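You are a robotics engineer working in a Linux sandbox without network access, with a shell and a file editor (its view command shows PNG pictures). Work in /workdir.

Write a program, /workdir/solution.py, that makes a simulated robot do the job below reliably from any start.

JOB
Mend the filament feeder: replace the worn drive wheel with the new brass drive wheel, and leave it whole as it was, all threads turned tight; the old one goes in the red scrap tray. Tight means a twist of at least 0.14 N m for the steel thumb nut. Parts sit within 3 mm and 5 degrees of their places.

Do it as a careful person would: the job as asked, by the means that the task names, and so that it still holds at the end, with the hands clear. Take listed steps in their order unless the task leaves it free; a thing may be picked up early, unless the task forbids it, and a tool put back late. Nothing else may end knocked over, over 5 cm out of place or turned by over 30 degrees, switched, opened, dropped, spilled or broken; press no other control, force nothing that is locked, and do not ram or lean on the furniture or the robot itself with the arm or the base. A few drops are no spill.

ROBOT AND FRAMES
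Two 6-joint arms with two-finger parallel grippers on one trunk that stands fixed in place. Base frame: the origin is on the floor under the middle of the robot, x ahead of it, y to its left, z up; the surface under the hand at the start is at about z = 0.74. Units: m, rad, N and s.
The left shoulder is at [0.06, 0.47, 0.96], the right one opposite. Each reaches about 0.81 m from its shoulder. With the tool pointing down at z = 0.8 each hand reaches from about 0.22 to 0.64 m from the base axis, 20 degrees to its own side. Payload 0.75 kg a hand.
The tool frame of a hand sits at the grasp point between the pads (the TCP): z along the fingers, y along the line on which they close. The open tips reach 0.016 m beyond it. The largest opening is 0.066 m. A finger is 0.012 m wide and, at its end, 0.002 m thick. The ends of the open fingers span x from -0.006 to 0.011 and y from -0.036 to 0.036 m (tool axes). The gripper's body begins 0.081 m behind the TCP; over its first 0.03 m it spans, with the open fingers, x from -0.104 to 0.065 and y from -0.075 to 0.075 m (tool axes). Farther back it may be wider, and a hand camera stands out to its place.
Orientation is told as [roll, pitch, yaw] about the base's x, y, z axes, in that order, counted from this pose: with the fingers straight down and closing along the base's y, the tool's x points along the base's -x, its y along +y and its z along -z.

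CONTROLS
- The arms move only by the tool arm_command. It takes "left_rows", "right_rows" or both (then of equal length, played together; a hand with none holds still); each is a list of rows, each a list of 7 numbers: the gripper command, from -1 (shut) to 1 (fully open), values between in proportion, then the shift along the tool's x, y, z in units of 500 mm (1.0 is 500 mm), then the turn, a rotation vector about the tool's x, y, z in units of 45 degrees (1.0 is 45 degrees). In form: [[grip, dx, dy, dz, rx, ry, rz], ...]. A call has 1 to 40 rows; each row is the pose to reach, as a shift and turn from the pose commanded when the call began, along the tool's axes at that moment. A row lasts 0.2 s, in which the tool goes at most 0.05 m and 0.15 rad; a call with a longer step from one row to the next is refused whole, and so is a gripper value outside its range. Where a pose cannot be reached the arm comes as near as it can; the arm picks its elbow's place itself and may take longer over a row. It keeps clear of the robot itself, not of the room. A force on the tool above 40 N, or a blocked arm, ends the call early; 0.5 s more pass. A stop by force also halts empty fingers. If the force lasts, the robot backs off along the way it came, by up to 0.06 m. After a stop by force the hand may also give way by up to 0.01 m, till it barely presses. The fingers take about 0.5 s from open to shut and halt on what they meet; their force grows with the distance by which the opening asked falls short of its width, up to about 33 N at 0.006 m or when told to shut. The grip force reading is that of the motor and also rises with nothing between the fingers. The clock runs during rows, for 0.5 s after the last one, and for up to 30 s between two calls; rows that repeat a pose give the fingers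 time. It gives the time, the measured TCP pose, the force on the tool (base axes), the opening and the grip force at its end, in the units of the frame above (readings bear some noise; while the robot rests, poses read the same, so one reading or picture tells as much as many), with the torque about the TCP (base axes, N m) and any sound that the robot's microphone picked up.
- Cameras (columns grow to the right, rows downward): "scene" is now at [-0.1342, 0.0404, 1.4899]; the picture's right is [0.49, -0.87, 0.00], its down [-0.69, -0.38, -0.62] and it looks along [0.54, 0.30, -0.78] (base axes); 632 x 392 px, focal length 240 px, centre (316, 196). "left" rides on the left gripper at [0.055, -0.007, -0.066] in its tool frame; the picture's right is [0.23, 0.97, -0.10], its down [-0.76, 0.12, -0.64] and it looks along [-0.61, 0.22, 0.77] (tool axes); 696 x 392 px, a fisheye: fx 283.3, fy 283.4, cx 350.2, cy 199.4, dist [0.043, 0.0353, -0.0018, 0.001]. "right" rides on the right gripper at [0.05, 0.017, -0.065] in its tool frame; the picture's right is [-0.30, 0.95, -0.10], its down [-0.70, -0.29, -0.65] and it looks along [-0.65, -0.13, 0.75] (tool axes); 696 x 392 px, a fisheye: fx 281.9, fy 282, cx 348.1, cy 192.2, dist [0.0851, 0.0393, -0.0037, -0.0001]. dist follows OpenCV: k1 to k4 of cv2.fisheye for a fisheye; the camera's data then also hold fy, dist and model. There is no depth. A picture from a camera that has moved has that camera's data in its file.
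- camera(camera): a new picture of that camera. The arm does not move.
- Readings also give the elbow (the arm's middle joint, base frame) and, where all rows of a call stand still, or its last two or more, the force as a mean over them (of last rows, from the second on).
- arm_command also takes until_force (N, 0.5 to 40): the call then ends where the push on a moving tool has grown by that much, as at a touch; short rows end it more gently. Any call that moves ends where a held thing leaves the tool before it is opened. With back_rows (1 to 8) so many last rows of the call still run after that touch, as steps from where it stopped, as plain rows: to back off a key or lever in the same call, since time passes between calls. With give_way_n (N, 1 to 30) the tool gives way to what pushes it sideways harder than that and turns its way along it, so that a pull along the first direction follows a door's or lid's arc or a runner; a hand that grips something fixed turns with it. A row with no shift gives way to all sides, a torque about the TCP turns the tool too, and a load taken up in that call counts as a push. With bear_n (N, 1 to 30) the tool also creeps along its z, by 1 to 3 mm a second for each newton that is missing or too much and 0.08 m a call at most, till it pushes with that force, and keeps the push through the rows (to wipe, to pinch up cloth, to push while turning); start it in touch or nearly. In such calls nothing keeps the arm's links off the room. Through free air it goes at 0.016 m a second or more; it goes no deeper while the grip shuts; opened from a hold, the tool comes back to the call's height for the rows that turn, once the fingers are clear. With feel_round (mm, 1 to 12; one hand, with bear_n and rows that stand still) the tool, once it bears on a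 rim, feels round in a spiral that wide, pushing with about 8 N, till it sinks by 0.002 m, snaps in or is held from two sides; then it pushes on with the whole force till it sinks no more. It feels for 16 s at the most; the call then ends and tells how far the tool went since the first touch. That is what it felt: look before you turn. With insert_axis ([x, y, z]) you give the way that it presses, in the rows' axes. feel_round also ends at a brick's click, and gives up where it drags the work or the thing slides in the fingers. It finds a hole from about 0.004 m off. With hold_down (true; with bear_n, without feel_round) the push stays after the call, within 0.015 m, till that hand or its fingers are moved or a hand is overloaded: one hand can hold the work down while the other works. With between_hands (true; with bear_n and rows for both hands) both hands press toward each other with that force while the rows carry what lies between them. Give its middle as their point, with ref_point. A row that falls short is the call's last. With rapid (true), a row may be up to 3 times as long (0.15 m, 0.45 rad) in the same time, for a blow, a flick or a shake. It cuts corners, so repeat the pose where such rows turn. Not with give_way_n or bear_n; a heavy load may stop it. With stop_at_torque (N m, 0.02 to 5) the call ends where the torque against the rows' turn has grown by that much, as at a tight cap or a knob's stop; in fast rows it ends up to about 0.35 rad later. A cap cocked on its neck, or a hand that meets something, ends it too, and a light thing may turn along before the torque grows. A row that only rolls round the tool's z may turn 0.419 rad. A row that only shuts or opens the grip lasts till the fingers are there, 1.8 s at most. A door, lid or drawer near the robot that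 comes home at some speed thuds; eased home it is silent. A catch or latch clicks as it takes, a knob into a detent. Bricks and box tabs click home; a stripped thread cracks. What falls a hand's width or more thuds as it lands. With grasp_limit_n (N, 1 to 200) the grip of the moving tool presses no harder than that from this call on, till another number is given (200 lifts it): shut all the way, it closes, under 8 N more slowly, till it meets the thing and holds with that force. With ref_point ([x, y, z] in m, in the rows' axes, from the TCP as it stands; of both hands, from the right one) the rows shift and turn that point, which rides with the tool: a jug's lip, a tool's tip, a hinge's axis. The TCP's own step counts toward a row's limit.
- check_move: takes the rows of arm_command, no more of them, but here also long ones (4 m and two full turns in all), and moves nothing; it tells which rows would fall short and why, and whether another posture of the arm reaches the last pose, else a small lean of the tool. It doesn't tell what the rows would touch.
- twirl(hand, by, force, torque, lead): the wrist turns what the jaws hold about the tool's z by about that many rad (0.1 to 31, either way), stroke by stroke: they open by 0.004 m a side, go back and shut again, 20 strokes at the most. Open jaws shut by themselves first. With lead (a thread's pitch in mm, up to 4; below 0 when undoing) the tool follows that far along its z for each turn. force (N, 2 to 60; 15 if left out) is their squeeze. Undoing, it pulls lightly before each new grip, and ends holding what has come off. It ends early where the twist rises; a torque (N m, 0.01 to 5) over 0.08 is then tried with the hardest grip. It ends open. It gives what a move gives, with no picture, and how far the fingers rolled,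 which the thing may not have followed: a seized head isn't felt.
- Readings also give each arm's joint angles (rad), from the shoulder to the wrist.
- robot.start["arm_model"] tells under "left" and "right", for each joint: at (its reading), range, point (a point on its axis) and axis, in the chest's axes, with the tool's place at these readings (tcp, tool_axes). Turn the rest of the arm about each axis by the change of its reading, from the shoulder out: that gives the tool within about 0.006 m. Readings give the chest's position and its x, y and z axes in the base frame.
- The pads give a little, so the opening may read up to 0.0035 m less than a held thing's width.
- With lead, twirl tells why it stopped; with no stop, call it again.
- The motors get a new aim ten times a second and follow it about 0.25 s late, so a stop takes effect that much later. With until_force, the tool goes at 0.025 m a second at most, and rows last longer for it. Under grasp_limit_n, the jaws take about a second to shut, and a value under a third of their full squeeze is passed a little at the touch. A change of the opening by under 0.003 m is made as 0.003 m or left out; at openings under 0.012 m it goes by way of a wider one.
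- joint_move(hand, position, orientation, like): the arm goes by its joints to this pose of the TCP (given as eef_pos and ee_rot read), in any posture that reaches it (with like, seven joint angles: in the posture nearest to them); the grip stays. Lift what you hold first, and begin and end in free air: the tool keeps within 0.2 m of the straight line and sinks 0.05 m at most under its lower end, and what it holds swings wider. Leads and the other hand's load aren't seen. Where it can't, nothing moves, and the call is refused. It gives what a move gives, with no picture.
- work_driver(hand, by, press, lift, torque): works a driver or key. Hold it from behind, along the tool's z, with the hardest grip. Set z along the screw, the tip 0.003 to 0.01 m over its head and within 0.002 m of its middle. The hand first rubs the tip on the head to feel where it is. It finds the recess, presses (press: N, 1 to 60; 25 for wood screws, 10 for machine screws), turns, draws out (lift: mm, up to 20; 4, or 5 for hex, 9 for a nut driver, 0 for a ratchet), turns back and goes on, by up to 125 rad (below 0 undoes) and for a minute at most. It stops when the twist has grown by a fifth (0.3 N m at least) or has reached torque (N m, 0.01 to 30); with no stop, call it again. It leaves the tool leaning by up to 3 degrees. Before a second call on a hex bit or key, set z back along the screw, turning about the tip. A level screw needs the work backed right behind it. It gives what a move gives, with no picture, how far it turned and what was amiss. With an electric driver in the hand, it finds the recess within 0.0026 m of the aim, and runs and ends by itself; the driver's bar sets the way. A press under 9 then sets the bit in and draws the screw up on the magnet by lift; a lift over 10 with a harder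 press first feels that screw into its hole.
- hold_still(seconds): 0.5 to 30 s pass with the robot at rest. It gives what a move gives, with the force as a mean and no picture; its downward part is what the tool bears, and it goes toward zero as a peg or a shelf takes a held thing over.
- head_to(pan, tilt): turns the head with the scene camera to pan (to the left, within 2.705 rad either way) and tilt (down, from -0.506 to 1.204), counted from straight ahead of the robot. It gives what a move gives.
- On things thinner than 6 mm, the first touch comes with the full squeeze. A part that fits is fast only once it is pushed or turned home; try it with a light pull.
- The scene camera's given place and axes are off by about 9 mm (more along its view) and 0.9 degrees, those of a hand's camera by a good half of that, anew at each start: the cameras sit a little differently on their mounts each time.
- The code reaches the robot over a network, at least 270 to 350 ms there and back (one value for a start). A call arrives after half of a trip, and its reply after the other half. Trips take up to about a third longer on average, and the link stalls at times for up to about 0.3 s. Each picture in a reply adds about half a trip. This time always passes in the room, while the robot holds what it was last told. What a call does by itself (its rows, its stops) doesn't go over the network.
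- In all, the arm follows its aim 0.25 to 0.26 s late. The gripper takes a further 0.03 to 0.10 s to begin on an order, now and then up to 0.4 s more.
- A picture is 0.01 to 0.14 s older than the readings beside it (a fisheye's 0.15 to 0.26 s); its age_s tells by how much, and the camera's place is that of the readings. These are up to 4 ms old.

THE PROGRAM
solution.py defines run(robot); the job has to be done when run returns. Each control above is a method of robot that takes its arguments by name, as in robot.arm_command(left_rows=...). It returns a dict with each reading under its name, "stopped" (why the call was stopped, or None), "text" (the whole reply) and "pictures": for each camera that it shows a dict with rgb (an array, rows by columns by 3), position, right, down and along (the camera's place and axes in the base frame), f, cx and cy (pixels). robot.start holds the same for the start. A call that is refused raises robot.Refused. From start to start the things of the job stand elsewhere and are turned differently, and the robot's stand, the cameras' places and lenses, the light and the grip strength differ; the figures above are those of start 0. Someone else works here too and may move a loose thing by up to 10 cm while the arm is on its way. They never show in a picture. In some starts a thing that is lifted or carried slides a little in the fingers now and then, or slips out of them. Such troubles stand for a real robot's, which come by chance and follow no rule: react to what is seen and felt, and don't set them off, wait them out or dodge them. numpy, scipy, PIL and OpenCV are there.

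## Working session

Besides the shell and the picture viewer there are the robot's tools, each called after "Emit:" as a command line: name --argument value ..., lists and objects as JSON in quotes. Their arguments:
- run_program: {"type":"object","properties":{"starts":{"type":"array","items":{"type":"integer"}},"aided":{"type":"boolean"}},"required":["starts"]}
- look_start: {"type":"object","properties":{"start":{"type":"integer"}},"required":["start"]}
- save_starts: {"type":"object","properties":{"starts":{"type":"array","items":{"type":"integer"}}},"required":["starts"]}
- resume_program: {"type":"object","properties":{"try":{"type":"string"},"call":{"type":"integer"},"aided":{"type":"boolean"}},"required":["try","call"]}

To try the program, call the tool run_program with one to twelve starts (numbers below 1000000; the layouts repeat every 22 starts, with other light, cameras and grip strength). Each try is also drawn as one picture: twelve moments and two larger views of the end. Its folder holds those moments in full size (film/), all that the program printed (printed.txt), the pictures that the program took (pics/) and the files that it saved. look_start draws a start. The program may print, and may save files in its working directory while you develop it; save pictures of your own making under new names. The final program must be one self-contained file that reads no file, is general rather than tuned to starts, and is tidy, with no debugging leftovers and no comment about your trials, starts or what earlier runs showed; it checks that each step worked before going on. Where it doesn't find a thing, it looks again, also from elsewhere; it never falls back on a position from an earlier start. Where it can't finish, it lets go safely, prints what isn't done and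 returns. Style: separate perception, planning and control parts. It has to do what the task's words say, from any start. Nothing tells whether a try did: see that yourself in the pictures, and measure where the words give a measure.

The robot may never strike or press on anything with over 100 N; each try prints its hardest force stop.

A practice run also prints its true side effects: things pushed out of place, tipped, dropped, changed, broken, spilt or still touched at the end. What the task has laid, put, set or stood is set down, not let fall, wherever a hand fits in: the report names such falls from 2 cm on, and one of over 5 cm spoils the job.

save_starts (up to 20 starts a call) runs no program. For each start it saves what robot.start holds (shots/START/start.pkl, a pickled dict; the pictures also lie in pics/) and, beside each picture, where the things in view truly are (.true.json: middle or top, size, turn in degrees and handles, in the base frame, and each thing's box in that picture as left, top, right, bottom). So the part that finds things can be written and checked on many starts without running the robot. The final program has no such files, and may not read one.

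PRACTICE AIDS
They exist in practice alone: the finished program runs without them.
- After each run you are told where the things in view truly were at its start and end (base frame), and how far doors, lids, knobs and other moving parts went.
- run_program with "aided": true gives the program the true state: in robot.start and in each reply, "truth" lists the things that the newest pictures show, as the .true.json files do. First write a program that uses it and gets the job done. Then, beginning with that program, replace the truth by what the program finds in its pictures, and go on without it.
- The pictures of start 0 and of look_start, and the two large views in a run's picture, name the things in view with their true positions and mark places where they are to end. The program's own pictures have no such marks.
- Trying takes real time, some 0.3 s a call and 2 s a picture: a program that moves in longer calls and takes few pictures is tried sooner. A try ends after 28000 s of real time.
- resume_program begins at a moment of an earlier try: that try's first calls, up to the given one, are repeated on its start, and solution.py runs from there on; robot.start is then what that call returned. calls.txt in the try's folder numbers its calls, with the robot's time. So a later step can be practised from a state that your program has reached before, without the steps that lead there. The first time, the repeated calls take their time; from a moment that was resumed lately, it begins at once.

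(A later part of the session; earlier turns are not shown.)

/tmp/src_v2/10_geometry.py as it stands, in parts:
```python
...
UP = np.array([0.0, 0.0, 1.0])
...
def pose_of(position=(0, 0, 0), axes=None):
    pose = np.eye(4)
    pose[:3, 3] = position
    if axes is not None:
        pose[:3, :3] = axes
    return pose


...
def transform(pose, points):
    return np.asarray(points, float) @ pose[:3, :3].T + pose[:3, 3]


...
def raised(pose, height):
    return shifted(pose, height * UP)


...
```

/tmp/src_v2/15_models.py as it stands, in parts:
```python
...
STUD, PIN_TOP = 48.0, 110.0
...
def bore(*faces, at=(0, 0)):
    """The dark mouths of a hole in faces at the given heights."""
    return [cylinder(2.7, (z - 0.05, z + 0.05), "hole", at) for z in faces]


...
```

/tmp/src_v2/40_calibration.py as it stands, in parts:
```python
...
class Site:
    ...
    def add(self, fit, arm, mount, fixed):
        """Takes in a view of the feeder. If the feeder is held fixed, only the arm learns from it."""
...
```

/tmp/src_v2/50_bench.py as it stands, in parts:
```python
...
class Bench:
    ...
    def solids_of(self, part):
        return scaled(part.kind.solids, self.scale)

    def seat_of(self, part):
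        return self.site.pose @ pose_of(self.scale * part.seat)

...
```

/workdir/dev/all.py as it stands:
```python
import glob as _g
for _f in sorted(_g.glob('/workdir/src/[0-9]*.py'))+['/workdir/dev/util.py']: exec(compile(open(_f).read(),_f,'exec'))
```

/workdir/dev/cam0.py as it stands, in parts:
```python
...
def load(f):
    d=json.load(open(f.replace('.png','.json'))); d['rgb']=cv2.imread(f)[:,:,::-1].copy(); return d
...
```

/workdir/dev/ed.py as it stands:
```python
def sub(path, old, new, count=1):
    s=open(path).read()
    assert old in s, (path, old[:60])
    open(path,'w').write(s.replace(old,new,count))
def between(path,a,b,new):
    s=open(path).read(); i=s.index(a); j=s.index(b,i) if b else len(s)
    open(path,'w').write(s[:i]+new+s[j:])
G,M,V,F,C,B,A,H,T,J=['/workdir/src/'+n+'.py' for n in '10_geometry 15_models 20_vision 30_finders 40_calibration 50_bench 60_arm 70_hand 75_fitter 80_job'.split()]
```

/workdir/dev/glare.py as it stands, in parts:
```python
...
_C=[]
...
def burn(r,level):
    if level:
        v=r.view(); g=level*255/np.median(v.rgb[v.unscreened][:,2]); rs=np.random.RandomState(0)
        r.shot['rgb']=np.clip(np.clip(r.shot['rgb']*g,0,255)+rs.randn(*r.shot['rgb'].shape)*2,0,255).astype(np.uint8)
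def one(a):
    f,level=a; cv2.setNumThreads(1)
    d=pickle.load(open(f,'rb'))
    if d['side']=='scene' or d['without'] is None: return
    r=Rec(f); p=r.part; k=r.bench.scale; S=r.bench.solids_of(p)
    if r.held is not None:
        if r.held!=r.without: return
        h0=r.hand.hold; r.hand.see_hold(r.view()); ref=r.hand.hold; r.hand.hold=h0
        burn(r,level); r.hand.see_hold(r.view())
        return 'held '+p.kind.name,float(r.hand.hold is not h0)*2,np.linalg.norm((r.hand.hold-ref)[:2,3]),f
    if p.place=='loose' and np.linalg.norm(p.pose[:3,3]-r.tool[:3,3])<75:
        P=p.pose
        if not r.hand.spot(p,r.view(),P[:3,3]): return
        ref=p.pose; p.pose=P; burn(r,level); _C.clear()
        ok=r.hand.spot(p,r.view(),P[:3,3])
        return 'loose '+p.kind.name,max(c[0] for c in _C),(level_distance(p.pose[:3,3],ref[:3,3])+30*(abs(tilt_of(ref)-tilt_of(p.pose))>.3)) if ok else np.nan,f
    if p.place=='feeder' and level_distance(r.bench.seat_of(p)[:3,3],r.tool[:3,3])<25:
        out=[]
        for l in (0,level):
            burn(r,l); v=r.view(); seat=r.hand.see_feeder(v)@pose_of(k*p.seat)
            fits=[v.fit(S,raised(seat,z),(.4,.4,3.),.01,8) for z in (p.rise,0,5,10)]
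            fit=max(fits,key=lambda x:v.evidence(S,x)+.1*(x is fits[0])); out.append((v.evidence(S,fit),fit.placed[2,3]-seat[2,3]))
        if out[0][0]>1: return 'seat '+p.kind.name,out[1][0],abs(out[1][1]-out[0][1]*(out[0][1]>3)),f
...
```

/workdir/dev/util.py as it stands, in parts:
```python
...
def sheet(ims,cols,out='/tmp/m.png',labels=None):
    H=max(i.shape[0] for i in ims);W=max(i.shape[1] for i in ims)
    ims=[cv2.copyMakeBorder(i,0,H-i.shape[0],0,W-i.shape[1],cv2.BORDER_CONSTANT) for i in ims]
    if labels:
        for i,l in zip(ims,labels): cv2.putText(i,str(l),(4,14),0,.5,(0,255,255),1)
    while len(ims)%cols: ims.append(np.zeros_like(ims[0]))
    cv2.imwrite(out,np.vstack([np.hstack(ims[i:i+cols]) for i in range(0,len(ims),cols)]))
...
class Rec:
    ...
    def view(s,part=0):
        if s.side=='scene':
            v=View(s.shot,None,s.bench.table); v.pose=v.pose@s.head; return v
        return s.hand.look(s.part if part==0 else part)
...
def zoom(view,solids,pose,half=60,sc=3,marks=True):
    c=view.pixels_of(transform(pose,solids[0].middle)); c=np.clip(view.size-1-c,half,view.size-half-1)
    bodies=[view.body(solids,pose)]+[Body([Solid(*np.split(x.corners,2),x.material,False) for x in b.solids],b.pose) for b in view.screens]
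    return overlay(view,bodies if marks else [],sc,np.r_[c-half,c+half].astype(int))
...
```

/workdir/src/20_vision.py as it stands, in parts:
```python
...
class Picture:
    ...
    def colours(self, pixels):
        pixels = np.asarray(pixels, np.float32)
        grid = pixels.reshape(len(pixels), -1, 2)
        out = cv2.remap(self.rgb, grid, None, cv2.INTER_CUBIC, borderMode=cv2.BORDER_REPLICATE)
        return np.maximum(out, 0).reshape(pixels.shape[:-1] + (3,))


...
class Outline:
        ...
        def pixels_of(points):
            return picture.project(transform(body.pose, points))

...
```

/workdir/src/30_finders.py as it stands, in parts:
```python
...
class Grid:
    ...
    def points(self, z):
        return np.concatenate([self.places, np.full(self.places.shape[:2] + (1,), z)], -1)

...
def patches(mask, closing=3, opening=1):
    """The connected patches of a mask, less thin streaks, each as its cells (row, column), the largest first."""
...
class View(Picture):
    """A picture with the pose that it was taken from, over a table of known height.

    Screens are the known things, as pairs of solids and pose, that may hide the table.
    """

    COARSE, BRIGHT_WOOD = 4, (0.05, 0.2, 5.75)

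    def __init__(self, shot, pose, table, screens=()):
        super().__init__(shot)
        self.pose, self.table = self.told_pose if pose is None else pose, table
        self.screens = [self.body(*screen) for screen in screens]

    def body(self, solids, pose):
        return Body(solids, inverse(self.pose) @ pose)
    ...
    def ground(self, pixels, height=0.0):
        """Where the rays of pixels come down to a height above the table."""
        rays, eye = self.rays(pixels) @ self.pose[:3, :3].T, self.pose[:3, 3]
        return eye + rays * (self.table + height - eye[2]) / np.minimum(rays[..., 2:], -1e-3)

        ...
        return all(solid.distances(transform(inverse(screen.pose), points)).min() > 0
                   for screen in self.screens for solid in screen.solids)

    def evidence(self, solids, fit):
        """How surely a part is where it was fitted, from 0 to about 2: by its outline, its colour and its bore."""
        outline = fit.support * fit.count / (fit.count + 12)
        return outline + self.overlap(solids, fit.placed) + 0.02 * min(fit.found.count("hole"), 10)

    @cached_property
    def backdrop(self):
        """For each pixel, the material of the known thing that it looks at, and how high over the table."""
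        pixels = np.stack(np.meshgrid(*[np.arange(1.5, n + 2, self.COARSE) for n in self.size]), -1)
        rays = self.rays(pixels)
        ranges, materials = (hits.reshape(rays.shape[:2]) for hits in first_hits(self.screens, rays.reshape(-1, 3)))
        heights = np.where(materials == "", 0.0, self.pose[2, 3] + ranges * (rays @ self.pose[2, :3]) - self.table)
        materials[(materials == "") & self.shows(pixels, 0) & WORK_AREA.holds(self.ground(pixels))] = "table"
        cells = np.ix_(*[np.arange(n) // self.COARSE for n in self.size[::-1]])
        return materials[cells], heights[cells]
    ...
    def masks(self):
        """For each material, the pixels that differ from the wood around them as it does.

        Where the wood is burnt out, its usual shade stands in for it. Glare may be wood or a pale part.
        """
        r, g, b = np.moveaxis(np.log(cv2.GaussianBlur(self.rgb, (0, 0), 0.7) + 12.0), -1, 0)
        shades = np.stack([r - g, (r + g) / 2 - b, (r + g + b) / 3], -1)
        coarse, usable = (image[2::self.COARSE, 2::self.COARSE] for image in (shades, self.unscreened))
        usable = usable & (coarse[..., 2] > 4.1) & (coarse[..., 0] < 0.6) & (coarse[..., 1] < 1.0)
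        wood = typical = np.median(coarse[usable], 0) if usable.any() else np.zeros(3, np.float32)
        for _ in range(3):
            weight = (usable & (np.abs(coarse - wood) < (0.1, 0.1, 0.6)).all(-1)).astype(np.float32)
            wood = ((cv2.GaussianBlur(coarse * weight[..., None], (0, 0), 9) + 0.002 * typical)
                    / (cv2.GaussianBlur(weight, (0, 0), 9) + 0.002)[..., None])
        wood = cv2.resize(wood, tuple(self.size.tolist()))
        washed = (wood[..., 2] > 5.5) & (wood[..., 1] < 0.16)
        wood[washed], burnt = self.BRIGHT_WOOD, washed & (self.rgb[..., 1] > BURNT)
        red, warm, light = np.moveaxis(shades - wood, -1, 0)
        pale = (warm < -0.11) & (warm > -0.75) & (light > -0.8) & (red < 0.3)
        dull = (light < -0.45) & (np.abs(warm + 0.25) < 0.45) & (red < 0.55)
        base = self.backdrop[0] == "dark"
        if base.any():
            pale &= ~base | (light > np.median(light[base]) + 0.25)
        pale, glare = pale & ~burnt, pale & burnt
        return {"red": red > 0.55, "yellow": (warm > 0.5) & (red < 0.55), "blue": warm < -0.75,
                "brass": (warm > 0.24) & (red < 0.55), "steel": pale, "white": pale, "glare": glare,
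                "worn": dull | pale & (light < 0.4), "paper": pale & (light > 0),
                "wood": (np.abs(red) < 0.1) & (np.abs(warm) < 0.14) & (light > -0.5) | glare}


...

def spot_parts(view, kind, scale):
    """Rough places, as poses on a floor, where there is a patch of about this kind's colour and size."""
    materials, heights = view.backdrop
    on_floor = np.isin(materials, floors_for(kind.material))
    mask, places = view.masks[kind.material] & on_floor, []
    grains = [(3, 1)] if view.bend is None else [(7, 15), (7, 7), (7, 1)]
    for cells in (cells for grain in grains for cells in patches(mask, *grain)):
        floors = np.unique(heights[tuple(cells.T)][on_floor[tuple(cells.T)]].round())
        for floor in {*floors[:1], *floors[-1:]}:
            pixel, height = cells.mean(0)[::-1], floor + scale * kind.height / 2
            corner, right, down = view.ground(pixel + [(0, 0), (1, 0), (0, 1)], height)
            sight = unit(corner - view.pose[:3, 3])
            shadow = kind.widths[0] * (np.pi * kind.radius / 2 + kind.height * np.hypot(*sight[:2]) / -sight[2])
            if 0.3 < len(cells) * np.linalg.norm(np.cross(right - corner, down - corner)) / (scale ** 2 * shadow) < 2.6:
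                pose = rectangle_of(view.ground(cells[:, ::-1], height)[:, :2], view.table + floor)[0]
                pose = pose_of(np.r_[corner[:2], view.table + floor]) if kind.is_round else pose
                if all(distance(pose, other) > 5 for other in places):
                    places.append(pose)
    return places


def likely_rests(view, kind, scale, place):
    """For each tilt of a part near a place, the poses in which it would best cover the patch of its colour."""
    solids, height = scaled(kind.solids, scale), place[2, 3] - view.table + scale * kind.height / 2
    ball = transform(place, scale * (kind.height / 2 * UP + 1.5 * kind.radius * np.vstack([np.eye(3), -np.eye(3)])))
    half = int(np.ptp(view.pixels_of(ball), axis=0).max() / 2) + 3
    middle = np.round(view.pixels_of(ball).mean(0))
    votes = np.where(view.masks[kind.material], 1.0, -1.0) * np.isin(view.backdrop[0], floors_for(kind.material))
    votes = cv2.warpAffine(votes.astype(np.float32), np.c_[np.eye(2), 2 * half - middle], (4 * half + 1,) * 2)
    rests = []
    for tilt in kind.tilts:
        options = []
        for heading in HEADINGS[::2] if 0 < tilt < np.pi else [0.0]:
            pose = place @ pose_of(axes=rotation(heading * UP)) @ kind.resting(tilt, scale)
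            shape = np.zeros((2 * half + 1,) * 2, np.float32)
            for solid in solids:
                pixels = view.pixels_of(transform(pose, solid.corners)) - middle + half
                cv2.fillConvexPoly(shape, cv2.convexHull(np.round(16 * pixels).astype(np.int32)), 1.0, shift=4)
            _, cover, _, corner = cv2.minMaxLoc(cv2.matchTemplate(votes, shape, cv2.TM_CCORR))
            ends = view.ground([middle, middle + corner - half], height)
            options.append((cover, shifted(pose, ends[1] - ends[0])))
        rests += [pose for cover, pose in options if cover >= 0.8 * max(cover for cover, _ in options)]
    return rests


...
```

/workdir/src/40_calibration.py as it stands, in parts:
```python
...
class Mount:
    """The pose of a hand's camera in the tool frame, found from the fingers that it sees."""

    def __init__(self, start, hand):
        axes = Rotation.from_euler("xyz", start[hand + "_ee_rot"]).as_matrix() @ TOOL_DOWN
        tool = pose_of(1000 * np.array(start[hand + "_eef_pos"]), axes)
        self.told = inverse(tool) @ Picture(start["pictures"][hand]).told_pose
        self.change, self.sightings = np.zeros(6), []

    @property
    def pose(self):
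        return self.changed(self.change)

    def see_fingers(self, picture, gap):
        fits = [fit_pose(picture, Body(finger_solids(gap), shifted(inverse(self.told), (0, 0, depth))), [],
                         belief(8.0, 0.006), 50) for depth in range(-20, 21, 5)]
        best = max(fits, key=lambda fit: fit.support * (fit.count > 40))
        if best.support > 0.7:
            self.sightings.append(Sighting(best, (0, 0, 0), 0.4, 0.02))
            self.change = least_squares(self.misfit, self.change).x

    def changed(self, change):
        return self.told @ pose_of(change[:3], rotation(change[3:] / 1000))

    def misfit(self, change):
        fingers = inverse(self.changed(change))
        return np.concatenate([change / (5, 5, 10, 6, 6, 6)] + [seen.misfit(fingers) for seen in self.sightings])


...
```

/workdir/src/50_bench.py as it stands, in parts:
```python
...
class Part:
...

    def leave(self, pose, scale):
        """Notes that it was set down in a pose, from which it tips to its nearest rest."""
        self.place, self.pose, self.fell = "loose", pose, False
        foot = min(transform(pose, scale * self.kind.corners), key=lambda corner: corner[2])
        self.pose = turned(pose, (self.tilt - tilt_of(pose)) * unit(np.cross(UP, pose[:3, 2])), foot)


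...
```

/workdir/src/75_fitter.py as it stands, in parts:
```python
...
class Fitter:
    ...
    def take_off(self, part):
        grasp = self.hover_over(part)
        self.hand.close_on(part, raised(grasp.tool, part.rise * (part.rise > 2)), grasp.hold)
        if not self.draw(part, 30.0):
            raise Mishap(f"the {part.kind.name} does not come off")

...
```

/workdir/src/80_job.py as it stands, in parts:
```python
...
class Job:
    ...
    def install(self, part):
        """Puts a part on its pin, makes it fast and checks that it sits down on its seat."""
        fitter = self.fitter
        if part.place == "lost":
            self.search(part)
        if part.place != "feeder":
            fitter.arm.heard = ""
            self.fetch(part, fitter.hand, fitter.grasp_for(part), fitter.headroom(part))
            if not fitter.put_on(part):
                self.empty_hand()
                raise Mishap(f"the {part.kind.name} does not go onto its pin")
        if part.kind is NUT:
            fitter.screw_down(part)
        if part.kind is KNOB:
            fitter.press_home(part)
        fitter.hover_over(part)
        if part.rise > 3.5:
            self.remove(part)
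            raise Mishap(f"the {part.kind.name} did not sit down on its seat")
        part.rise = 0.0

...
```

```bash
cd /workdir && cat > /tmp/g2.py <<'EOF'
src=open('dev/glare.py').read().split("if __name__")[0]; exec(src)
ims=[]
for level in map(float,sys.argv[1].split(',')):
  R=pickle.load(open('/tmp/glare%.2f.pk'%level,'rb')); seen=set()
  for x in R:
    key=(x[0],x[3].split('/')[1])
    if (x[1]<=(1.0 if x[0][0]=='s' else 1.3) or x[2]>(3.4 if x[0][0]=='s' else 2)) and key not in seen:
        seen.add(key)
        r=Rec(x[3]); burn(r,level); p=r.part; S=r.bench.solids_of(p); v=r.view()
        pose=r.tool@r.hold if r.held is not None else p.pose if p.place=='loose' else raised(r.bench.seat_of(p),p.rise)
        top=transform(pose,np.array([(5*np.cos(a),5*np.sin(a),p.kind.height*r.bench.scale) for a in range(7)]))
        c=np.median(v.colours(v.pixels_of(top)),0)
        print(level,x[0],x[3][9:],'%.2f %.1f'%x[1:3],c.round(),np.median(v.rgb[v.unscreened],0).round())
        a=zoom(v,S,pose,70,1,False); m=v.masks; v.rgb=np.stack([m['wood']*120,m[p.kind.material]*255,m['glare']*255],-1).astype(np.float32)
        ims+=[a,zoom(v,S,pose,70,1,False)]
sheet(ims,12)
EOF
python /tmp/g2.py 0.88,0.97,1.2
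```

```text
0.88 held thumb nut start441/v018.pk 0.00 0.2 [140. 150. 139.] [254. 254. 224.]
0.88 seat thumb nut start441/v020.pk 0.86 0.8 [183. 190. 179.] [254. 254. 224.]
0.88 held worn drive wheel start441/v030.pk 2.00 6.5 [79. 75. 62.] [254. 254. 224.]
0.88 loose thumb nut start441/v048.pk 1.02 nan [188. 200. 187.] [254. 254. 224.]
0.88 held thumb nut start443/v021.pk 0.00 0.4 [183. 186. 175.] [254. 254. 224.]
0.88 loose thumb nut start443/v055.pk 1.13 nan [187. 190. 183.] [254. 254. 224.]
0.88 seat thumb nut start443/v057.pk 0.99 0.1 [206. 211. 203.] [254. 254. 224.]
0.88 seat brass drive wheel start445/v037.pk 1.22 3.6 [174. 136.  27.] [254. 254. 224.]
0.88 held white gear start446/v042.pk 0.00 0.7 [243. 242. 231.] [254. 254. 224.]
0.88 held thumb nut start450/v022.pk 0.00 0.3 [161. 170. 147.] [254. 254. 224.]
0.88 loose thumb nut start450/v051.pk 0.95 nan [196. 210. 186.] [254. 254. 224.]
0.88 seat thumb nut start450/v058.pk 0.95 0.1 [192. 207. 180.] [254. 254. 224.]
0.88 held white gear start451/v027.pk 0.00 0.1 [220. 224. 220.] [254. 254. 224.]
0.97 held thumb nut start441/v018.pk 0.00 0.2 [155. 165. 153.] [254. 254. 247.]
0.97 seat thumb nut start441/v020.pk 0.86 0.6 [202. 210. 197.] [254. 254. 246.]
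0.97 held worn drive wheel start441/v030.pk 2.00 6.4 [87. 83. 68.] [254. 254. 247.]
0.97 loose thumb nut start441/v048.pk 1.29 nan [207. 220. 206.] [254. 254. 247.]
0.97 held thumb nut start443/v018.pk 0.00 0.6 [155. 160. 157.] [254. 254. 247.]
0.97 loose thumb nut start443/v055.pk 1.04 nan [207. 209. 202.] [254. 254. 247.]
0.97 held thumb nut start445/v018.pk 0.00 0.3 [143. 155. 158.] [254. 254. 247.]
0.97 held thumb nut start446/v018.pk 0.00 0.3 [167. 174. 175.] [254. 254. 247.]
0.97 loose thumb nut start446/v052.pk 1.03 nan [217. 221. 220.] [254. 254. 247.]
0.97 held thumb nut start449/v019.pk 2.00 2.4 [154. 178. 174.] [254. 254. 247.]
0.97 held thumb nut start450/v022.pk 0.00 0.3 [177. 188. 162.] [254. 254. 247.]
0.97 loose thumb nut start450/v051.pk 1.28 nan [216. 231. 204.] [254. 254. 247.]
0.97 seat thumb nut start450/v053.pk 0.97 1.1 [199. 214. 187.] [254. 254. 247.]
0.97 held thumb nut start451/v018.pk 0.00 0.1 [174. 179. 191.] [254. 254. 247.]
0.97 loose thumb nut start451/v047.pk 0.95 nan [199. 207. 217.] [254. 254. 247.]
1.2 seat thumb nut start441/v017.pk 1.56 3.6 [227. 239. 228.] [254. 254. 254.]
1.2 held thumb nut start441/v018.pk 0.00 0.2 [192. 205. 190.] [254. 254. 254.]
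1.2 seat white gear start441/v026.pk 1.41 3.5 [254. 254. 254.] [254. 254. 254.]
1.2 held worn drive wheel start441/v030.pk 2.00 6.7 [107. 102.  83.] [254. 254. 254.]
1.2 loose worn drive wheel start441/v038.pk 1.21 nan [254. 123.  78.] [254. 254. 254.]
1.2 held thumb nut start443/v018.pk 0.00 0.6 [192. 198. 194.] [254. 254. 254.]
1.2 held thumb nut start445/v018.pk 0.00 0.3 [177. 191. 196.] [254. 254. 254.]
1.2 seat white gear start445/v026.pk 1.73 3.5 [254. 254. 254.] [254. 254. 254.]
1.2 seat brass drive wheel start445/v037.pk 1.32 5.0 [233. 186.  36.] [254. 254. 254.]
1.2 loose thumb nut start445/v050.pk 1.07 nan [254. 254. 241.] [254. 254. 254.]
1.2 held thumb nut start446/v048.pk 0.00 0.2 [190. 198. 199.] [254. 254. 254.]
1.2 seat white gear start449/v027.pk 1.70 3.5 [254. 254. 254.] [254. 254. 254.]
1.2 held thumb nut start449/v049.pk 0.00 0.4 [186. 210. 206.] [254. 254. 254.]
1.2 held thumb nut start450/v022.pk 0.00 0.3 [219. 233. 201.] [254. 254. 254.]
1.2 held worn drive wheel start450/v034.pk 2.00 7.9 [132. 128.  93.] [254. 254. 254.]
1.2 seat white gear start450/v047.pk 1.43 3.7 [254. 254. 254.] [254. 254. 254.]
```

View /tmp/m.png

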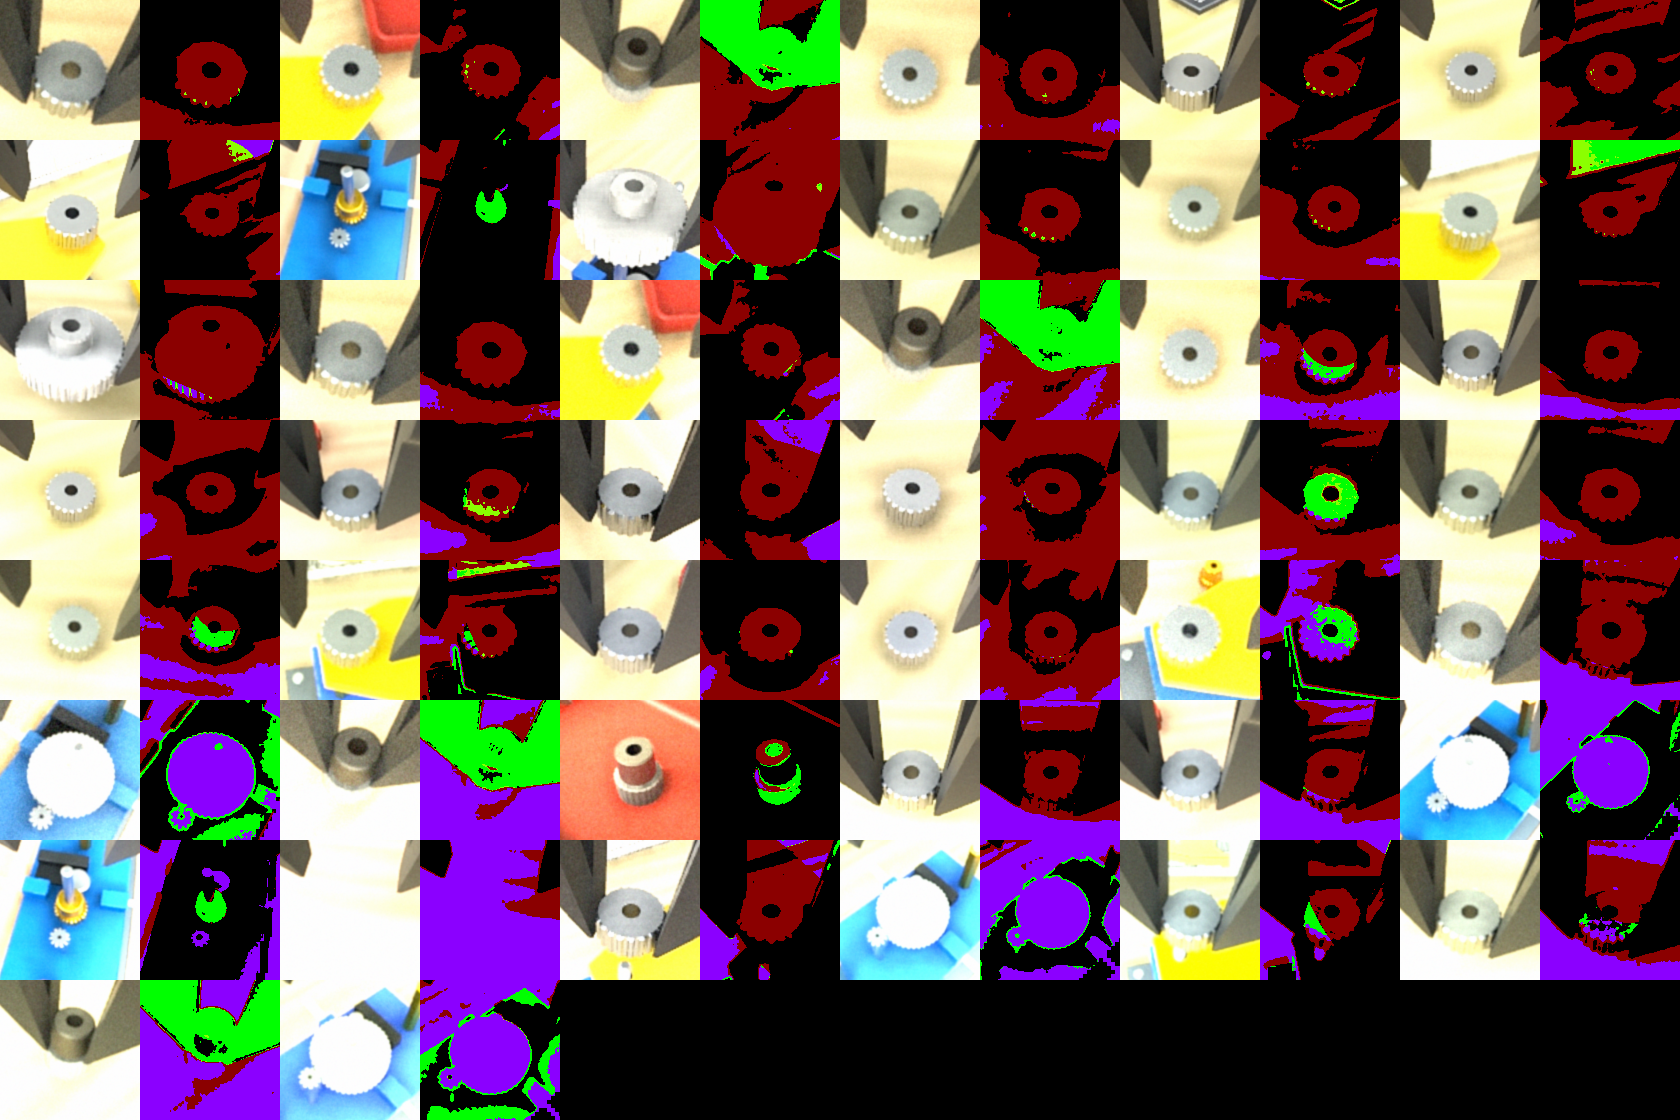

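```bash
cd /workdir && python - <<'EOF'
exec(open('dev/ed.py').read())
between(F,'''    @cached_property
    def masks(self):''','''        pale = (warm < -0.11)''','''    def against_wood(self, shades, usable):
        """How the shades differ from those of the wood around them, as the usable pixels show it."""
        coarse, usable = (image[2::self.COARSE, 2::self.COARSE] for image in (shades, usable))
        usable = usable & (coarse[..., 2] > 4.1) & (coarse[..., 0] < 0.6) & (coarse[..., 1] < 1.0)
        wood = typical = np.median(np.vstack([coarse[usable], np.tile(self.BRIGHT_WOOD, (200, 1))]), 0)
        for _ in range(3):
            weight = (usable & (np.abs(coarse - wood) < (0.1, 0.1, 0.6)).all(-1)).astype(np.float32)
            wood = ((cv2.GaussianBlur(coarse * weight[..., None], (0, 0), 9) + 0.002 * typical)
                    / (cv2.GaussianBlur(weight, (0, 0), 9) + 0.002)[..., None])
        return np.moveaxis(shades - cv2.resize(wood, tuple(self.size.tolist())), -1, 0)

    @cached_property
    def masks(self):
        """For each material, the pixels that differ from the wood around them as it does.

        Glare is what is burnt out along with the wood around it: it may be wood or a pale part.
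        """
        r, g, b = np.moveaxis(np.log(cv2.GaussianBlur(self.rgb, (0, 0), 0.7) + 12.0), -1, 0)
        shades, burnt = np.stack([r - g, (r + g) / 2 - b, (r + g + b) / 3], -1), self.rgb[..., 1] > BURNT
        red, warm, light = self.against_wood(shades, self.unscreened & ~burnt & (shades[..., 1] > 0.1))
''')
sub(F,'''        pale, glare = pale & ~burnt, pale & burnt
''','''        glare = pale & burnt & (self.against_wood(shades, self.unscreened)[1] > -0.11)
        pale &= ~glare
''')
sub(F,"(0.05, 0.2, 5.75)","(0.08, 0.22, 5.5)")
EOF
cat > /tmp/w.py <<'EOF'
import glob,cv2,numpy as np
out=[]
for f in glob.glob('shots/*/pics/000_*.png'):
    im=cv2.imread(f)[...,::-1].astype(float)
    if 'scene' in f: continue
    c=np.log(np.median(im[40:130,200:500].reshape(-1,3),0)+12); out.append((c[0]-c[1],(c[0]+c[1])/2-c[2],c.mean()))
print(np.percentile(out,[0,1,5,25,50,75,95,99,100],axis=0).T.round(2))
EOF
python /tmp/w.py; time OMP_NUM_THREADS=1 OPENBLAS_NUM_THREADS=1 python dev/glare.py 0,0.88,0.97,1.2 'runs/035_start44*/v*.pk' 'runs/035_start45[01]/v*.pk'
```

```text
[[-0.07 -0.04  0.01  0.06  0.09  0.14  0.21  0.26  0.32]
 [ 0.09  0.15  0.19  0.26  0.32  0.38  0.53  0.6   0.62]
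 [ 4.72  4.78  4.86  4.98  5.1   5.2   5.36  5.44  5.47]]
LEVEL 0.0
  held brass drive wheel     n  10  e min 2.00 med 2.00  fail  0  err med 0.0 max 0.0  >2: 0
  held cover                 n  13  e min 2.00 med 2.00  fail  0  err med 0.0 max 0.0  >2: 0
  held red hand wheel        n  14  e min 2.00 med 2.00  fail  0  err med 0.0 max 0.0  >2: 0
  held thumb nut             n  30  e min 2.00 med 2.00  fail  0  err med 0.0 max 0.0  >2: 0
  held white gear            n  15  e min 2.00 med 2.00  fail  0  err med 0.0 max 0.0  >2: 0
  held worn drive wheel      n  13  e min 2.00 med 2.00  fail  0  err med 0.0 max 0.0  >2: 0
  loose brass drive wheel    n  10  e min 2.06 med 2.11  fail  0  err med 0.0 max 0.0  >2: 0
  loose cover                n   7  e min 2.14 med 2.22  fail  0  err med 0.0 max 0.0  >2: 0
  loose red hand wheel       n   8  e min 1.75 med 1.85  fail  0  err med 0.0 max 0.0  >2: 0
  loose thumb nut            n  15  e min 1.56 med 1.76  fail  0  err med 0.0 max 0.0  >2: 0
  loose white gear           n   7  e min 1.95 med 2.01  fail  0  err med 0.0 max 0.0  >2: 0
  loose worn drive wheel     n  14  e min 1.91 med 2.05  fail  0  err med 0.0 max 0.0  >2: 0
  seat brass drive wheel     n   7  e min 1.21 med 1.41  fail  0  err med 1.6 max 2.4  >2: 3
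  seat cover                 n  14  e min 1.85 med 1.88  fail  0  err med 0.1 max 0.2  >2: 0
  seat red hand wheel        n  21  e min 1.66 med 1.73  fail  0  err med 0.4 max 2.1  >2: 1
  seat thumb nut             n  58  e min 1.41 med 1.67  fail  0  err med 0.1 max 1.9  >2: 0
  seat white gear            n  14  e min 1.57 med 1.69  fail  0  err med 0.4 max 0.8  >2: 0
  seat worn drive wheel      n   7  e min 1.60 med 1.72  fail  0  err med 0.8 max 1.4  >2: 0
LEVEL 0.88
  held brass drive wheel     n  10  e min 2.00 med 2.00  fail  0  err med 0.0 max 0.3  >2: 0
  held cover                 n  13  e min 2.00 med 2.00  fail  0  err med 0.2 max 0.5  >2: 0
  held red hand wheel        n  14  e min 2.00 med 2.00  fail  0  err med 0.0 max 0.5  >2: 0
  held thumb nut             n  30  e min 2.00 med 2.00  fail  0  err med 0.1 max 0.2  >2: 0
  held white gear            n  15  e min 2.00 med 2.00  fail  0  err med 0.2 max 0.3  >2: 0
  held worn drive wheel      n  13  e min 2.00 med 2.00  fail  0  err med 0.0 max 6.5  >2: 1
  loose brass drive wheel    n  10  e min 1.83 med 2.08  fail  0  err med 0.0 max 0.2  >2: 0
  loose cover                n   7  e min 2.05 med 2.18  fail  0  err med 0.4 max 0.5  >2: 0
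  loose red hand wheel       n   8  e min 1.74 med 1.84  fail  0  err med 0.0 max 0.1  >2: 0
  loose thumb nut            n  15  e min 1.54 med 1.76  fail  0  err med 0.0 max 0.1  >2: 0
  loose white gear           n   7  e min 1.92 med 1.99  fail  0  err med 0.2 max 0.3  >2: 0
  loose worn drive wheel     n  14  e min 1.13 med 2.04  fail  1  err med 0.0 max 0.2  >2: 0
  seat brass drive wheel     n   7  e min 1.17 med 1.45  fail  0  err med 2.0 max 3.6  >2: 4
  seat cover                 n  14  e min 1.78 med 1.86  fail  0  err med 0.1 max 0.3  >2: 0
  seat red hand wheel        n  21  e min 1.68 med 1.71  fail  0  err med 0.4 max 2.1  >2: 1
  seat thumb nut             n  58  e min 1.45 med 1.64  fail  0  err med 0.2 max 1.5  >2: 0
  seat white gear            n  14  e min 1.56 med 1.71  fail  0  err med 1.7 max 2.7  >2: 6
  seat worn drive wheel      n   7  e min 1.52 med 1.71  fail  0  err med 1.4 max 1.7  >2: 0
LEVEL 0.97
  held brass drive wheel     n  10  e min 2.00 med 2.00  fail  0  err med 0.1 max 0.8  >2: 0
  held cover                 n  13  e min 2.00 med 2.00  fail  0  err med 0.3 max 0.6  >2: 0
  held red hand wheel        n  14  e min 2.00 med 2.00  fail  0  err med 0.0 max 0.5  >2: 0
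  held thumb nut             n  30  e min 2.00 med 2.00  fail  0  err med 0.1 max 0.3  >2: 0
  held white gear            n  15  e min 2.00 med 2.00  fail  0  err med 0.2 max 0.4  >2: 0
  held worn drive wheel      n  13  e min 0.00 med 2.00  fail  3  err med 0.1 max 0.5  >2: 0
  loose brass drive wheel    n  10  e min 1.95 med 2.08  fail  0  err med 0.0 max 0.2  >2: 0
  loose cover                n   7  e min 2.10 med 2.15  fail  0  err med 0.5 max 0.6  >2: 0
  loose red hand wheel       n   8  e min 1.74 med 1.83  fail  0  err med 0.0 max 0.1  >2: 0
  loose thumb nut            n  15  e min 1.43 med 1.77  fail  0  err med 0.1 max 0.2  >2: 0
  loose white gear           n   7  e min 1.94 med 2.03  fail  0  err med 0.2 max 0.5  >2: 0
  loose worn drive wheel     n  14  e min 0.91 med 2.02  fail  3  err med 0.0 max 0.1  >2: 0
  seat brass drive wheel     n   7  e min 1.22 med 1.47  fail  0  err med 2.2 max 3.3  >2: 5
  seat cover                 n  14  e min 1.76 med 1.85  fail  0  err med 0.1 max 0.4  >2: 0
  seat red hand wheel        n  21  e min 1.66 med 1.69  fail  0  err med 0.5 max 2.1  >2: 1
  seat thumb nut             n  58  e min 0.91 med 1.63  fail  1  err med 0.3 max 1.4  >2: 0
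  seat white gear            n  14  e min 1.46 med 1.70  fail  0  err med 2.2 max 3.1  >2: 11
  seat worn drive wheel      n   7  e min 1.37 med 1.64  fail  0  err med 1.6 max 1.8  >2: 0
LEVEL 1.2
  held brass drive wheel     n  10  e min 2.00 med 2.00  fail  0  err med 0.1 max 0.4  >2: 0
  held cover                 n  13  e min 2.00 med 2.00  fail  0  err med 0.4 max 0.6  >2: 0
  held red hand wheel        n  14  e min 2.00 med 2.00  fail  0  err med 0.1 max 0.5  >2: 0
  held thumb nut             n  30  e min 0.00 med 2.00  fail  2  err med 0.1 max 0.4  >2: 0
  held white gear            n  15  e min 2.00 med 2.00  fail  0  err med 0.3 max 2.1  >2: 1
  held worn drive wheel      n  13  e min 0.00 med 0.00  fail  8  err med 0.2 max 3.4  >2: 1
  loose brass drive wheel    n  10  e min 1.95 med 2.04  fail  0  err med 0.1 max 0.3  >2: 0
  loose cover                n   7  e min 1.99 med 2.09  fail  0  err med 0.6 max 0.8  >2: 0
  loose red hand wheel       n   8  e min 1.69 med 1.77  fail  0  err med 0.1 max 0.1  >2: 0
  loose thumb nut            n  15  e min 1.12 med 1.72  fail  1  err med 0.1 max 0.2  >2: 0
  loose white gear           n   7  e min 1.94 med 2.00  fail  0  err med 0.3 max 0.6  >2: 0
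  loose worn drive wheel     n  14  e min 1.19 med 1.79  fail  4  err med 0.0 max 0.1  >2: 0
  seat brass drive wheel     n   7  e min 1.32 med 1.42  fail  0  err med 2.2 max 5.0  >2: 4
  seat cover                 n  14  e min 1.70 med 1.85  fail  0  err med 0.1 max 2.5  >2: 1
  seat red hand wheel        n  21  e min 1.55 med 1.63  fail  0  err med 0.6 max 2.1  >2: 1
  seat thumb nut             n  58  e min 1.37 med 1.56  fail  0  err med 0.4 max 3.6  >2: 1
  seat white gear            n  14  e min 1.31 med 1.55  fail  0  err med 3.2 max 4.0  >2: 12
  seat worn drive wheel      n   7  e min 1.04 med 1.45  fail  0  err med 1.6 max 2.6  >2: 3
real	4m13.467s
user	8m11.461s
sys	0m7.704s
```

```bash
cd /workdir && python - <<'EOF'
exec(open('dev/ed.py').read())
between(F,'''        red, warm, light = self.against_wood(shades, self.unscreened & ~burnt''','''        base = self.backdrop''','''        red, warm, _ = self.against_wood(shades, self.unscreened & ~burnt & (shades[..., 1] > 0.2 * burnt.mean()))
        _, warm_as_seen, light = self.against_wood(shades, self.unscreened)
        pale = (warm < -0.11) & (warm > -0.75) & (light > -0.8) & (red < 0.3)
        glare = pale & burnt & (warm_as_seen > -0.11)
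        dull = (light < 0.4 * glare.mean() - 0.45) & (np.abs(warm + 0.25) < 0.45) & (red < 0.55)
        pale &= ~glare
''')
sub(F,'''        glare = pale & burnt & (self.against_wood(shades, self.unscreened)[1] > -0.11)
        pale &= ~glare
''','')
sub(F,'''def spot_parts(view, kind, scale):''','''def spot_bores(view, height):
    """Places where a pale part of a height may stand in glare, which leaves nothing of it but its bore."""
    in_glare = cv2.blur(view.masks["glare"].astype(np.float32), (31, 31)) > 0.3
    bores = [view.ground(cells[:, ::-1], height) for cells in patches(view.masks["worn"] & view.unscreened & in_glare)]
    return [pose_of(points.mean(0) - height * UP) for points in bores if 3 < np.ptp(points, axis=0).max() < 9]


def spot_parts(view, kind, scale):''')
sub(F,'''    mask, places = view.masks[kind.material] & on_floor, []
''','''    mask = view.masks[kind.material] & on_floor
    places = spot_bores(view, scale * kind.height) if kind.material in PALE else []
''')
sub(F,'''for cover, _ in options)]
    return rests
''','''for cover, _ in options)]
    return rests or [place]
''')
sub(B,'''    def leave(self, pose, scale):''','''    @property
    def stands_proud(self):
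        """Whether it is clearly above its seat. The rise of a part deep down on the shaft is seen less exactly."""
        return self.rise > (3.5 if self.seat[2] > PIN_TOP - 20 else 6.0)

    def leave(self, pose, scale):''')
sub(T,"part.rise * (part.rise > 2)","part.rise * part.stands_proud")
sub(J,"if part.rise > 3.5:","if part.stands_proud:")
EOF
python - <<'EOF'
s=open('/workdir/dev/glare.py').read()
s=s.replace("ref=p.pose; p.pose=P; burn(r,level); _C.clear()","ref=p.pose; p.pose=P; burn(r,level); _C.clear()\n        if os.environ.get('LOST'): p.place='lost'")
s=s.replace("max(c[0] for c in _C),(level","max([0]+[c[0] for c in _C]),(level")
s=s.replace("    r=Rec(f); p=r.part;","    if os.environ.get('LOST') and d['parts'][d['without']][0]!='loose': return\n    r=Rec(f); p=r.part;")
open('/workdir/dev/glare.py','w').write(s)
EOF
export OMP_NUM_THREADS=1 OPENBLAS_NUM_THREADS=1; time LOST=1 python dev/glare.py 0,0.97,1.1,1.2,1.4 'runs/035_start4*/v*.pk'; python dev/glare.py 0.97,1.2 'runs/035_start45[4-9]/v*.pk'
```

```text
LEVEL 0.0
  loose brass drive wheel    n  20  e min 1.89 med 1.98  fail  0  err med 0.0 max 0.2  >2: 0
  loose cover                n  12  e min 2.04 med 2.11  fail  0  err med 0.0 max 0.0  >2: 0
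  loose red hand wheel       n  13  e min 1.66 med 1.74  fail  0  err med 0.0 max 0.1  >2: 0
  loose thumb nut            n  25  e min 1.45 med 1.66  fail  0  err med 0.0 max 0.1  >2: 0
  loose white gear           n  12  e min 1.82 med 1.90  fail  0  err med 0.0 max 0.1  >2: 0
  loose worn drive wheel     n  23  e min 1.79 med 1.94  fail  0  err med 0.0 max 0.5  >2: 0
LEVEL 0.97
  loose brass drive wheel    n  20  e min 0.00 med 1.93  fail  1  err med 0.1 max 0.2  >2: 0
  loose cover                n  12  e min 1.60 med 2.03  fail  0  err med 0.5 max 1.2  >2: 0
  loose red hand wheel       n  13  e min 1.64 med 1.73  fail  0  err med 0.0 max 0.1  >2: 0
  loose thumb nut            n  25  e min 0.00 med 1.64  fail  1  err med 0.1 max 0.2  >2: 0
  loose white gear           n  12  e min 1.78 med 1.87  fail  0  err med 0.1 max 0.5  >2: 0
  loose worn drive wheel     n  23  e min 1.10 med 1.83  fail  1  err med 0.0 max 0.6  >2: 0
LEVEL 1.1
  loose brass drive wheel    n  20  e min 0.80 med 1.92  fail  1  err med 0.1 max 0.3  >2: 0
  loose cover                n  12  e min 1.14 med 2.00  fail  1  err med 0.5 max 1.2  >2: 0
  loose red hand wheel       n  13  e min 1.58 med 1.72  fail  0  err med 0.1 max 0.1  >2: 0
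  loose thumb nut            n  25  e min 0.00 med 1.59  fail  4  err med 0.1 max 0.6  >2: 0
  loose white gear           n  12  e min 1.79 med 1.87  fail  0  err med 0.2 max 0.7  >2: 0
  loose worn drive wheel     n  23  e min 1.14 med 1.81  fail  1  err med 0.0 max 0.7  >2: 0
LEVEL 1.2
  loose brass drive wheel    n  20  e min 1.16 med 1.92  fail  1  err med 0.1 max 0.3  >2: 0
  loose cover                n  12  e min 1.10 med 2.00  fail  1  err med 0.7 max 1.4  >2: 0
  loose red hand wheel       n  13  e min 1.50 med 1.69  fail  0  err med 0.1 max 0.1  >2: 0
  loose thumb nut            n  25  e min 0.78 med 1.63  fail  1  err med 0.1 max 0.7  >2: 0
  loose white gear           n  12  e min 1.82 med 1.88  fail  0  err med 0.3 max 0.8  >2: 0
  loose worn drive wheel     n  23  e min 1.00 med 1.76  fail  4  err med 0.1 max 0.2  >2: 0
LEVEL 1.4
  loose brass drive wheel    n  20  e min 1.50 med 1.92  fail  0  err med 0.2 max 0.3  >2: 0
  loose cover                n  12  e min 0.92 med 1.94  fail  1  err med 0.8 max 1.5  >2: 0
  loose red hand wheel       n  13  e min 1.43 med 1.60  fail  0  err med 0.1 max 0.2  >2: 0
  loose thumb nut            n  25  e min 0.98 med 1.59  fail  2  err med 0.1 max 0.7  >2: 0
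  loose white gear           n  12  e min 0.00 med 1.78  fail  1  err med 0.4 max 0.7  >2: 0
  loose worn drive wheel     n  23  e min 0.41 med 1.54  fail  8  err med 0.1 max 0.3  >2: 0
LEVEL 0.97
  held brass drive wheel     n   9  e min 2.00 med 2.00  fail  0  err med 0.1 max 0.3  >2: 0
  held cover                 n   9  e min 2.00 med 2.00  fail  0  err med 0.2 max 0.6  >2: 0
  held red hand wheel        n  12  e min 2.00 med 2.00  fail  0  err med 0.1 max 0.1  >2: 0
  held thumb nut             n  22  e min 0.00 med 2.00  fail  1  err med 0.1 max 1.3  >2: 0
  held white gear            n  12  e min 2.00 med 2.00  fail  0  err med 0.3 max 0.5  >2: 0
  held worn drive wheel      n   9  e min 2.00 med 2.00  fail  0  err med 0.2 max 0.5  >2: 0
  loose brass drive wheel    n  10  e min 1.49 med 2.03  fail  0  err med 0.1 max 0.2  >2: 0
  loose cover                n   5  e min 1.71 med 1.99  fail  0  err med 0.5 max 1.2  >2: 0
  loose red hand wheel       n   5  e min 1.80 med 1.83  fail  0  err med 0.0 max 0.1  >2: 0
  loose thumb nut            n  10  e min 1.67 med 1.79  fail  0  err med 0.1 max 0.2  >2: 0
  loose white gear           n   5  e min 1.92 med 2.02  fail  0  err med 0.2 max 0.5  >2: 0
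  loose worn drive wheel     n   9  e min 1.62 med 1.94  fail  0  err med 0.0 max 0.1  >2: 0
  seat brass drive wheel     n   5  e min 1.41 med 1.45  fail  0  err med 1.8 max 2.3  >2: 3
  seat cover                 n  10  e min 1.81 med 1.85  fail  0  err med 0.1 max 0.4  >2: 0
  seat red hand wheel        n  15  e min 1.61 med 1.69  fail  0  err med 0.5 max 2.1  >2: 1
  seat thumb nut             n  40  e min 1.46 med 1.62  fail  0  err med 0.2 max 1.4  >2: 0
  seat white gear            n  10  e min 1.26 med 1.63  fail  0  err med 1.6 max 2.5  >2: 3
  seat worn drive wheel      n   5  e min 1.30 med 1.65  fail  0  err med 1.1 max 2.4  >2: 1
LEVEL 1.2
  held brass drive wheel     n   9  e min 2.00 med 2.00  fail  0  err med 0.2 max 0.5  >2: 0
  held cover                 n   9  e min 2.00 med 2.00  fail  0  err med 0.5 max 0.8  >2: 0
  held red hand wheel        n  12  e min 2.00 med 2.00  fail  0  err med 0.1 max 0.2  >2: 0
  held thumb nut             n  22  e min 2.00 med 2.00  fail  0  err med 0.1 max 1.4  >2: 0
  held white gear            n  12  e min 2.00 med 2.00  fail  0  err med 0.4 max 0.6  >2: 0
  held worn drive wheel      n   9  e min 2.00 med 2.00  fail  0  err med 0.2 max 8.8  >2: 2
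  loose brass drive wheel    n  10  e min 1.63 med 2.03  fail  0  err med 0.1 max 0.2  >2: 0
  loose cover                n   5  e min 1.49 med 1.94  fail  0  err med 0.7 max 0.9  >2: 0
  loose red hand wheel       n   5  e min 1.62 med 1.78  fail  0  err med 0.0 max 0.2  >2: 0
  loose thumb nut            n  10  e min 1.59 med 1.77  fail  0  err med 0.1 max 0.7  >2: 0
  loose white gear           n   5  e min 1.96 med 2.00  fail  0  err med 0.3 max 0.9  >2: 0
  loose worn drive wheel     n   9  e min 1.44 med 1.77  fail  0  err med 0.1 max 0.2  >2: 0
  seat brass drive wheel     n   5  e min 1.25 med 1.36  fail  0  err med 1.9 max 2.4  >2: 2
  seat cover                 n  10  e min 1.79 med 1.82  fail  0  err med 0.1 max 0.3  >2: 0
  seat red hand wheel        n  15  e min 1.47 med 1.63  fail  0  err med 0.4 max 1.9  >2: 0
  seat thumb nut             n  40  e min 1.39 med 1.57  fail  0  err med 0.3 max 1.6  >2: 0
  seat white gear            n  10  e min 1.21 med 1.49  fail  0  err med 1.9 max 3.4  >2: 5
  seat worn drive wheel      n   5  e min 0.92 med 1.47  fail  1  err med 0.9 max 2.1  >2: 1
real	4m7.834s
user	7m1.007s
sys	0m7.579s
```

```bash
cd /workdir && python - <<'EOF'
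exec(open('dev/ed.py').read())
sub(F,'''        dull = (light < 0.4 * glare.mean() - 0.45) & (np.abs(warm + 0.25) < 0.45) & (red < 0.55)
''','''        dim = (light < 0.4 * glare.mean() - 0.45) | np.isin(self.backdrop[0], ("tray", "blue"))
        dull = dim & (np.abs(warm + 0.25) < 0.45) & (red < 0.55)
''')
EOF
export OMP_NUM_THREADS=1 OPENBLAS_NUM_THREADS=1; LOST=1 python dev/glare.py 0,1.1,1.2 'runs/035_start4*/v*.pk' | grep "worn\|LEV"; python /tmp/g2.py 1.1,1.2
```

```text
LEVEL 0.0
  loose worn drive wheel     n  23  e min 1.79 med 1.95  fail  0  err med 0.0 max 0.5  >2: 0
LEVEL 1.1
  loose worn drive wheel     n  23  e min 1.41 med 1.81  fail  0  err med 0.0 max 0.7  >2: 0
LEVEL 1.2
  loose worn drive wheel     n  23  e min 0.97 med 1.77  fail  2  err med 0.1 max 0.2  >2: 0
1.1 loose thumb nut start441/v048.pk 0.57 nan [235. 249. 234.] [254. 254. 254.]
1.1 loose thumb nut start443/v055.pk 1.21 nan [234. 237. 229.] [254. 254. 254.]
1.1 loose thumb nut start445/v050.pk 0.00 nan [254. 254. 220.] [254. 254. 254.]
1.1 loose thumb nut start446/v047.pk 1.11 nan [254. 252. 253.] [254. 254. 254.]
1.1 loose brass drive wheel start456/v042.pk 0.80 nan [254. 254.  70.] [254. 254. 254.]
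1.1 loose cover start458/v049.pk 1.14 nan [254. 254.  91.] [254. 254. 254.]
1.2 loose worn drive wheel start441/v036.pk 0.97 nan [252. 238. 189.] [254. 254. 254.]
1.2 loose thumb nut start445/v050.pk 0.78 nan [254. 254. 241.] [254. 254. 254.]
1.2 loose brass drive wheel start456/v042.pk 1.16 nan [254. 254.  77.] [254. 254. 254.]
1.2 loose worn drive wheel start458/v037.pk 1.04 nan [210. 189. 175.] [254. 254. 253.]
1.2 loose cover start458/v049.pk 1.10 nan [254. 254. 100.] [254. 254. 254.]
```

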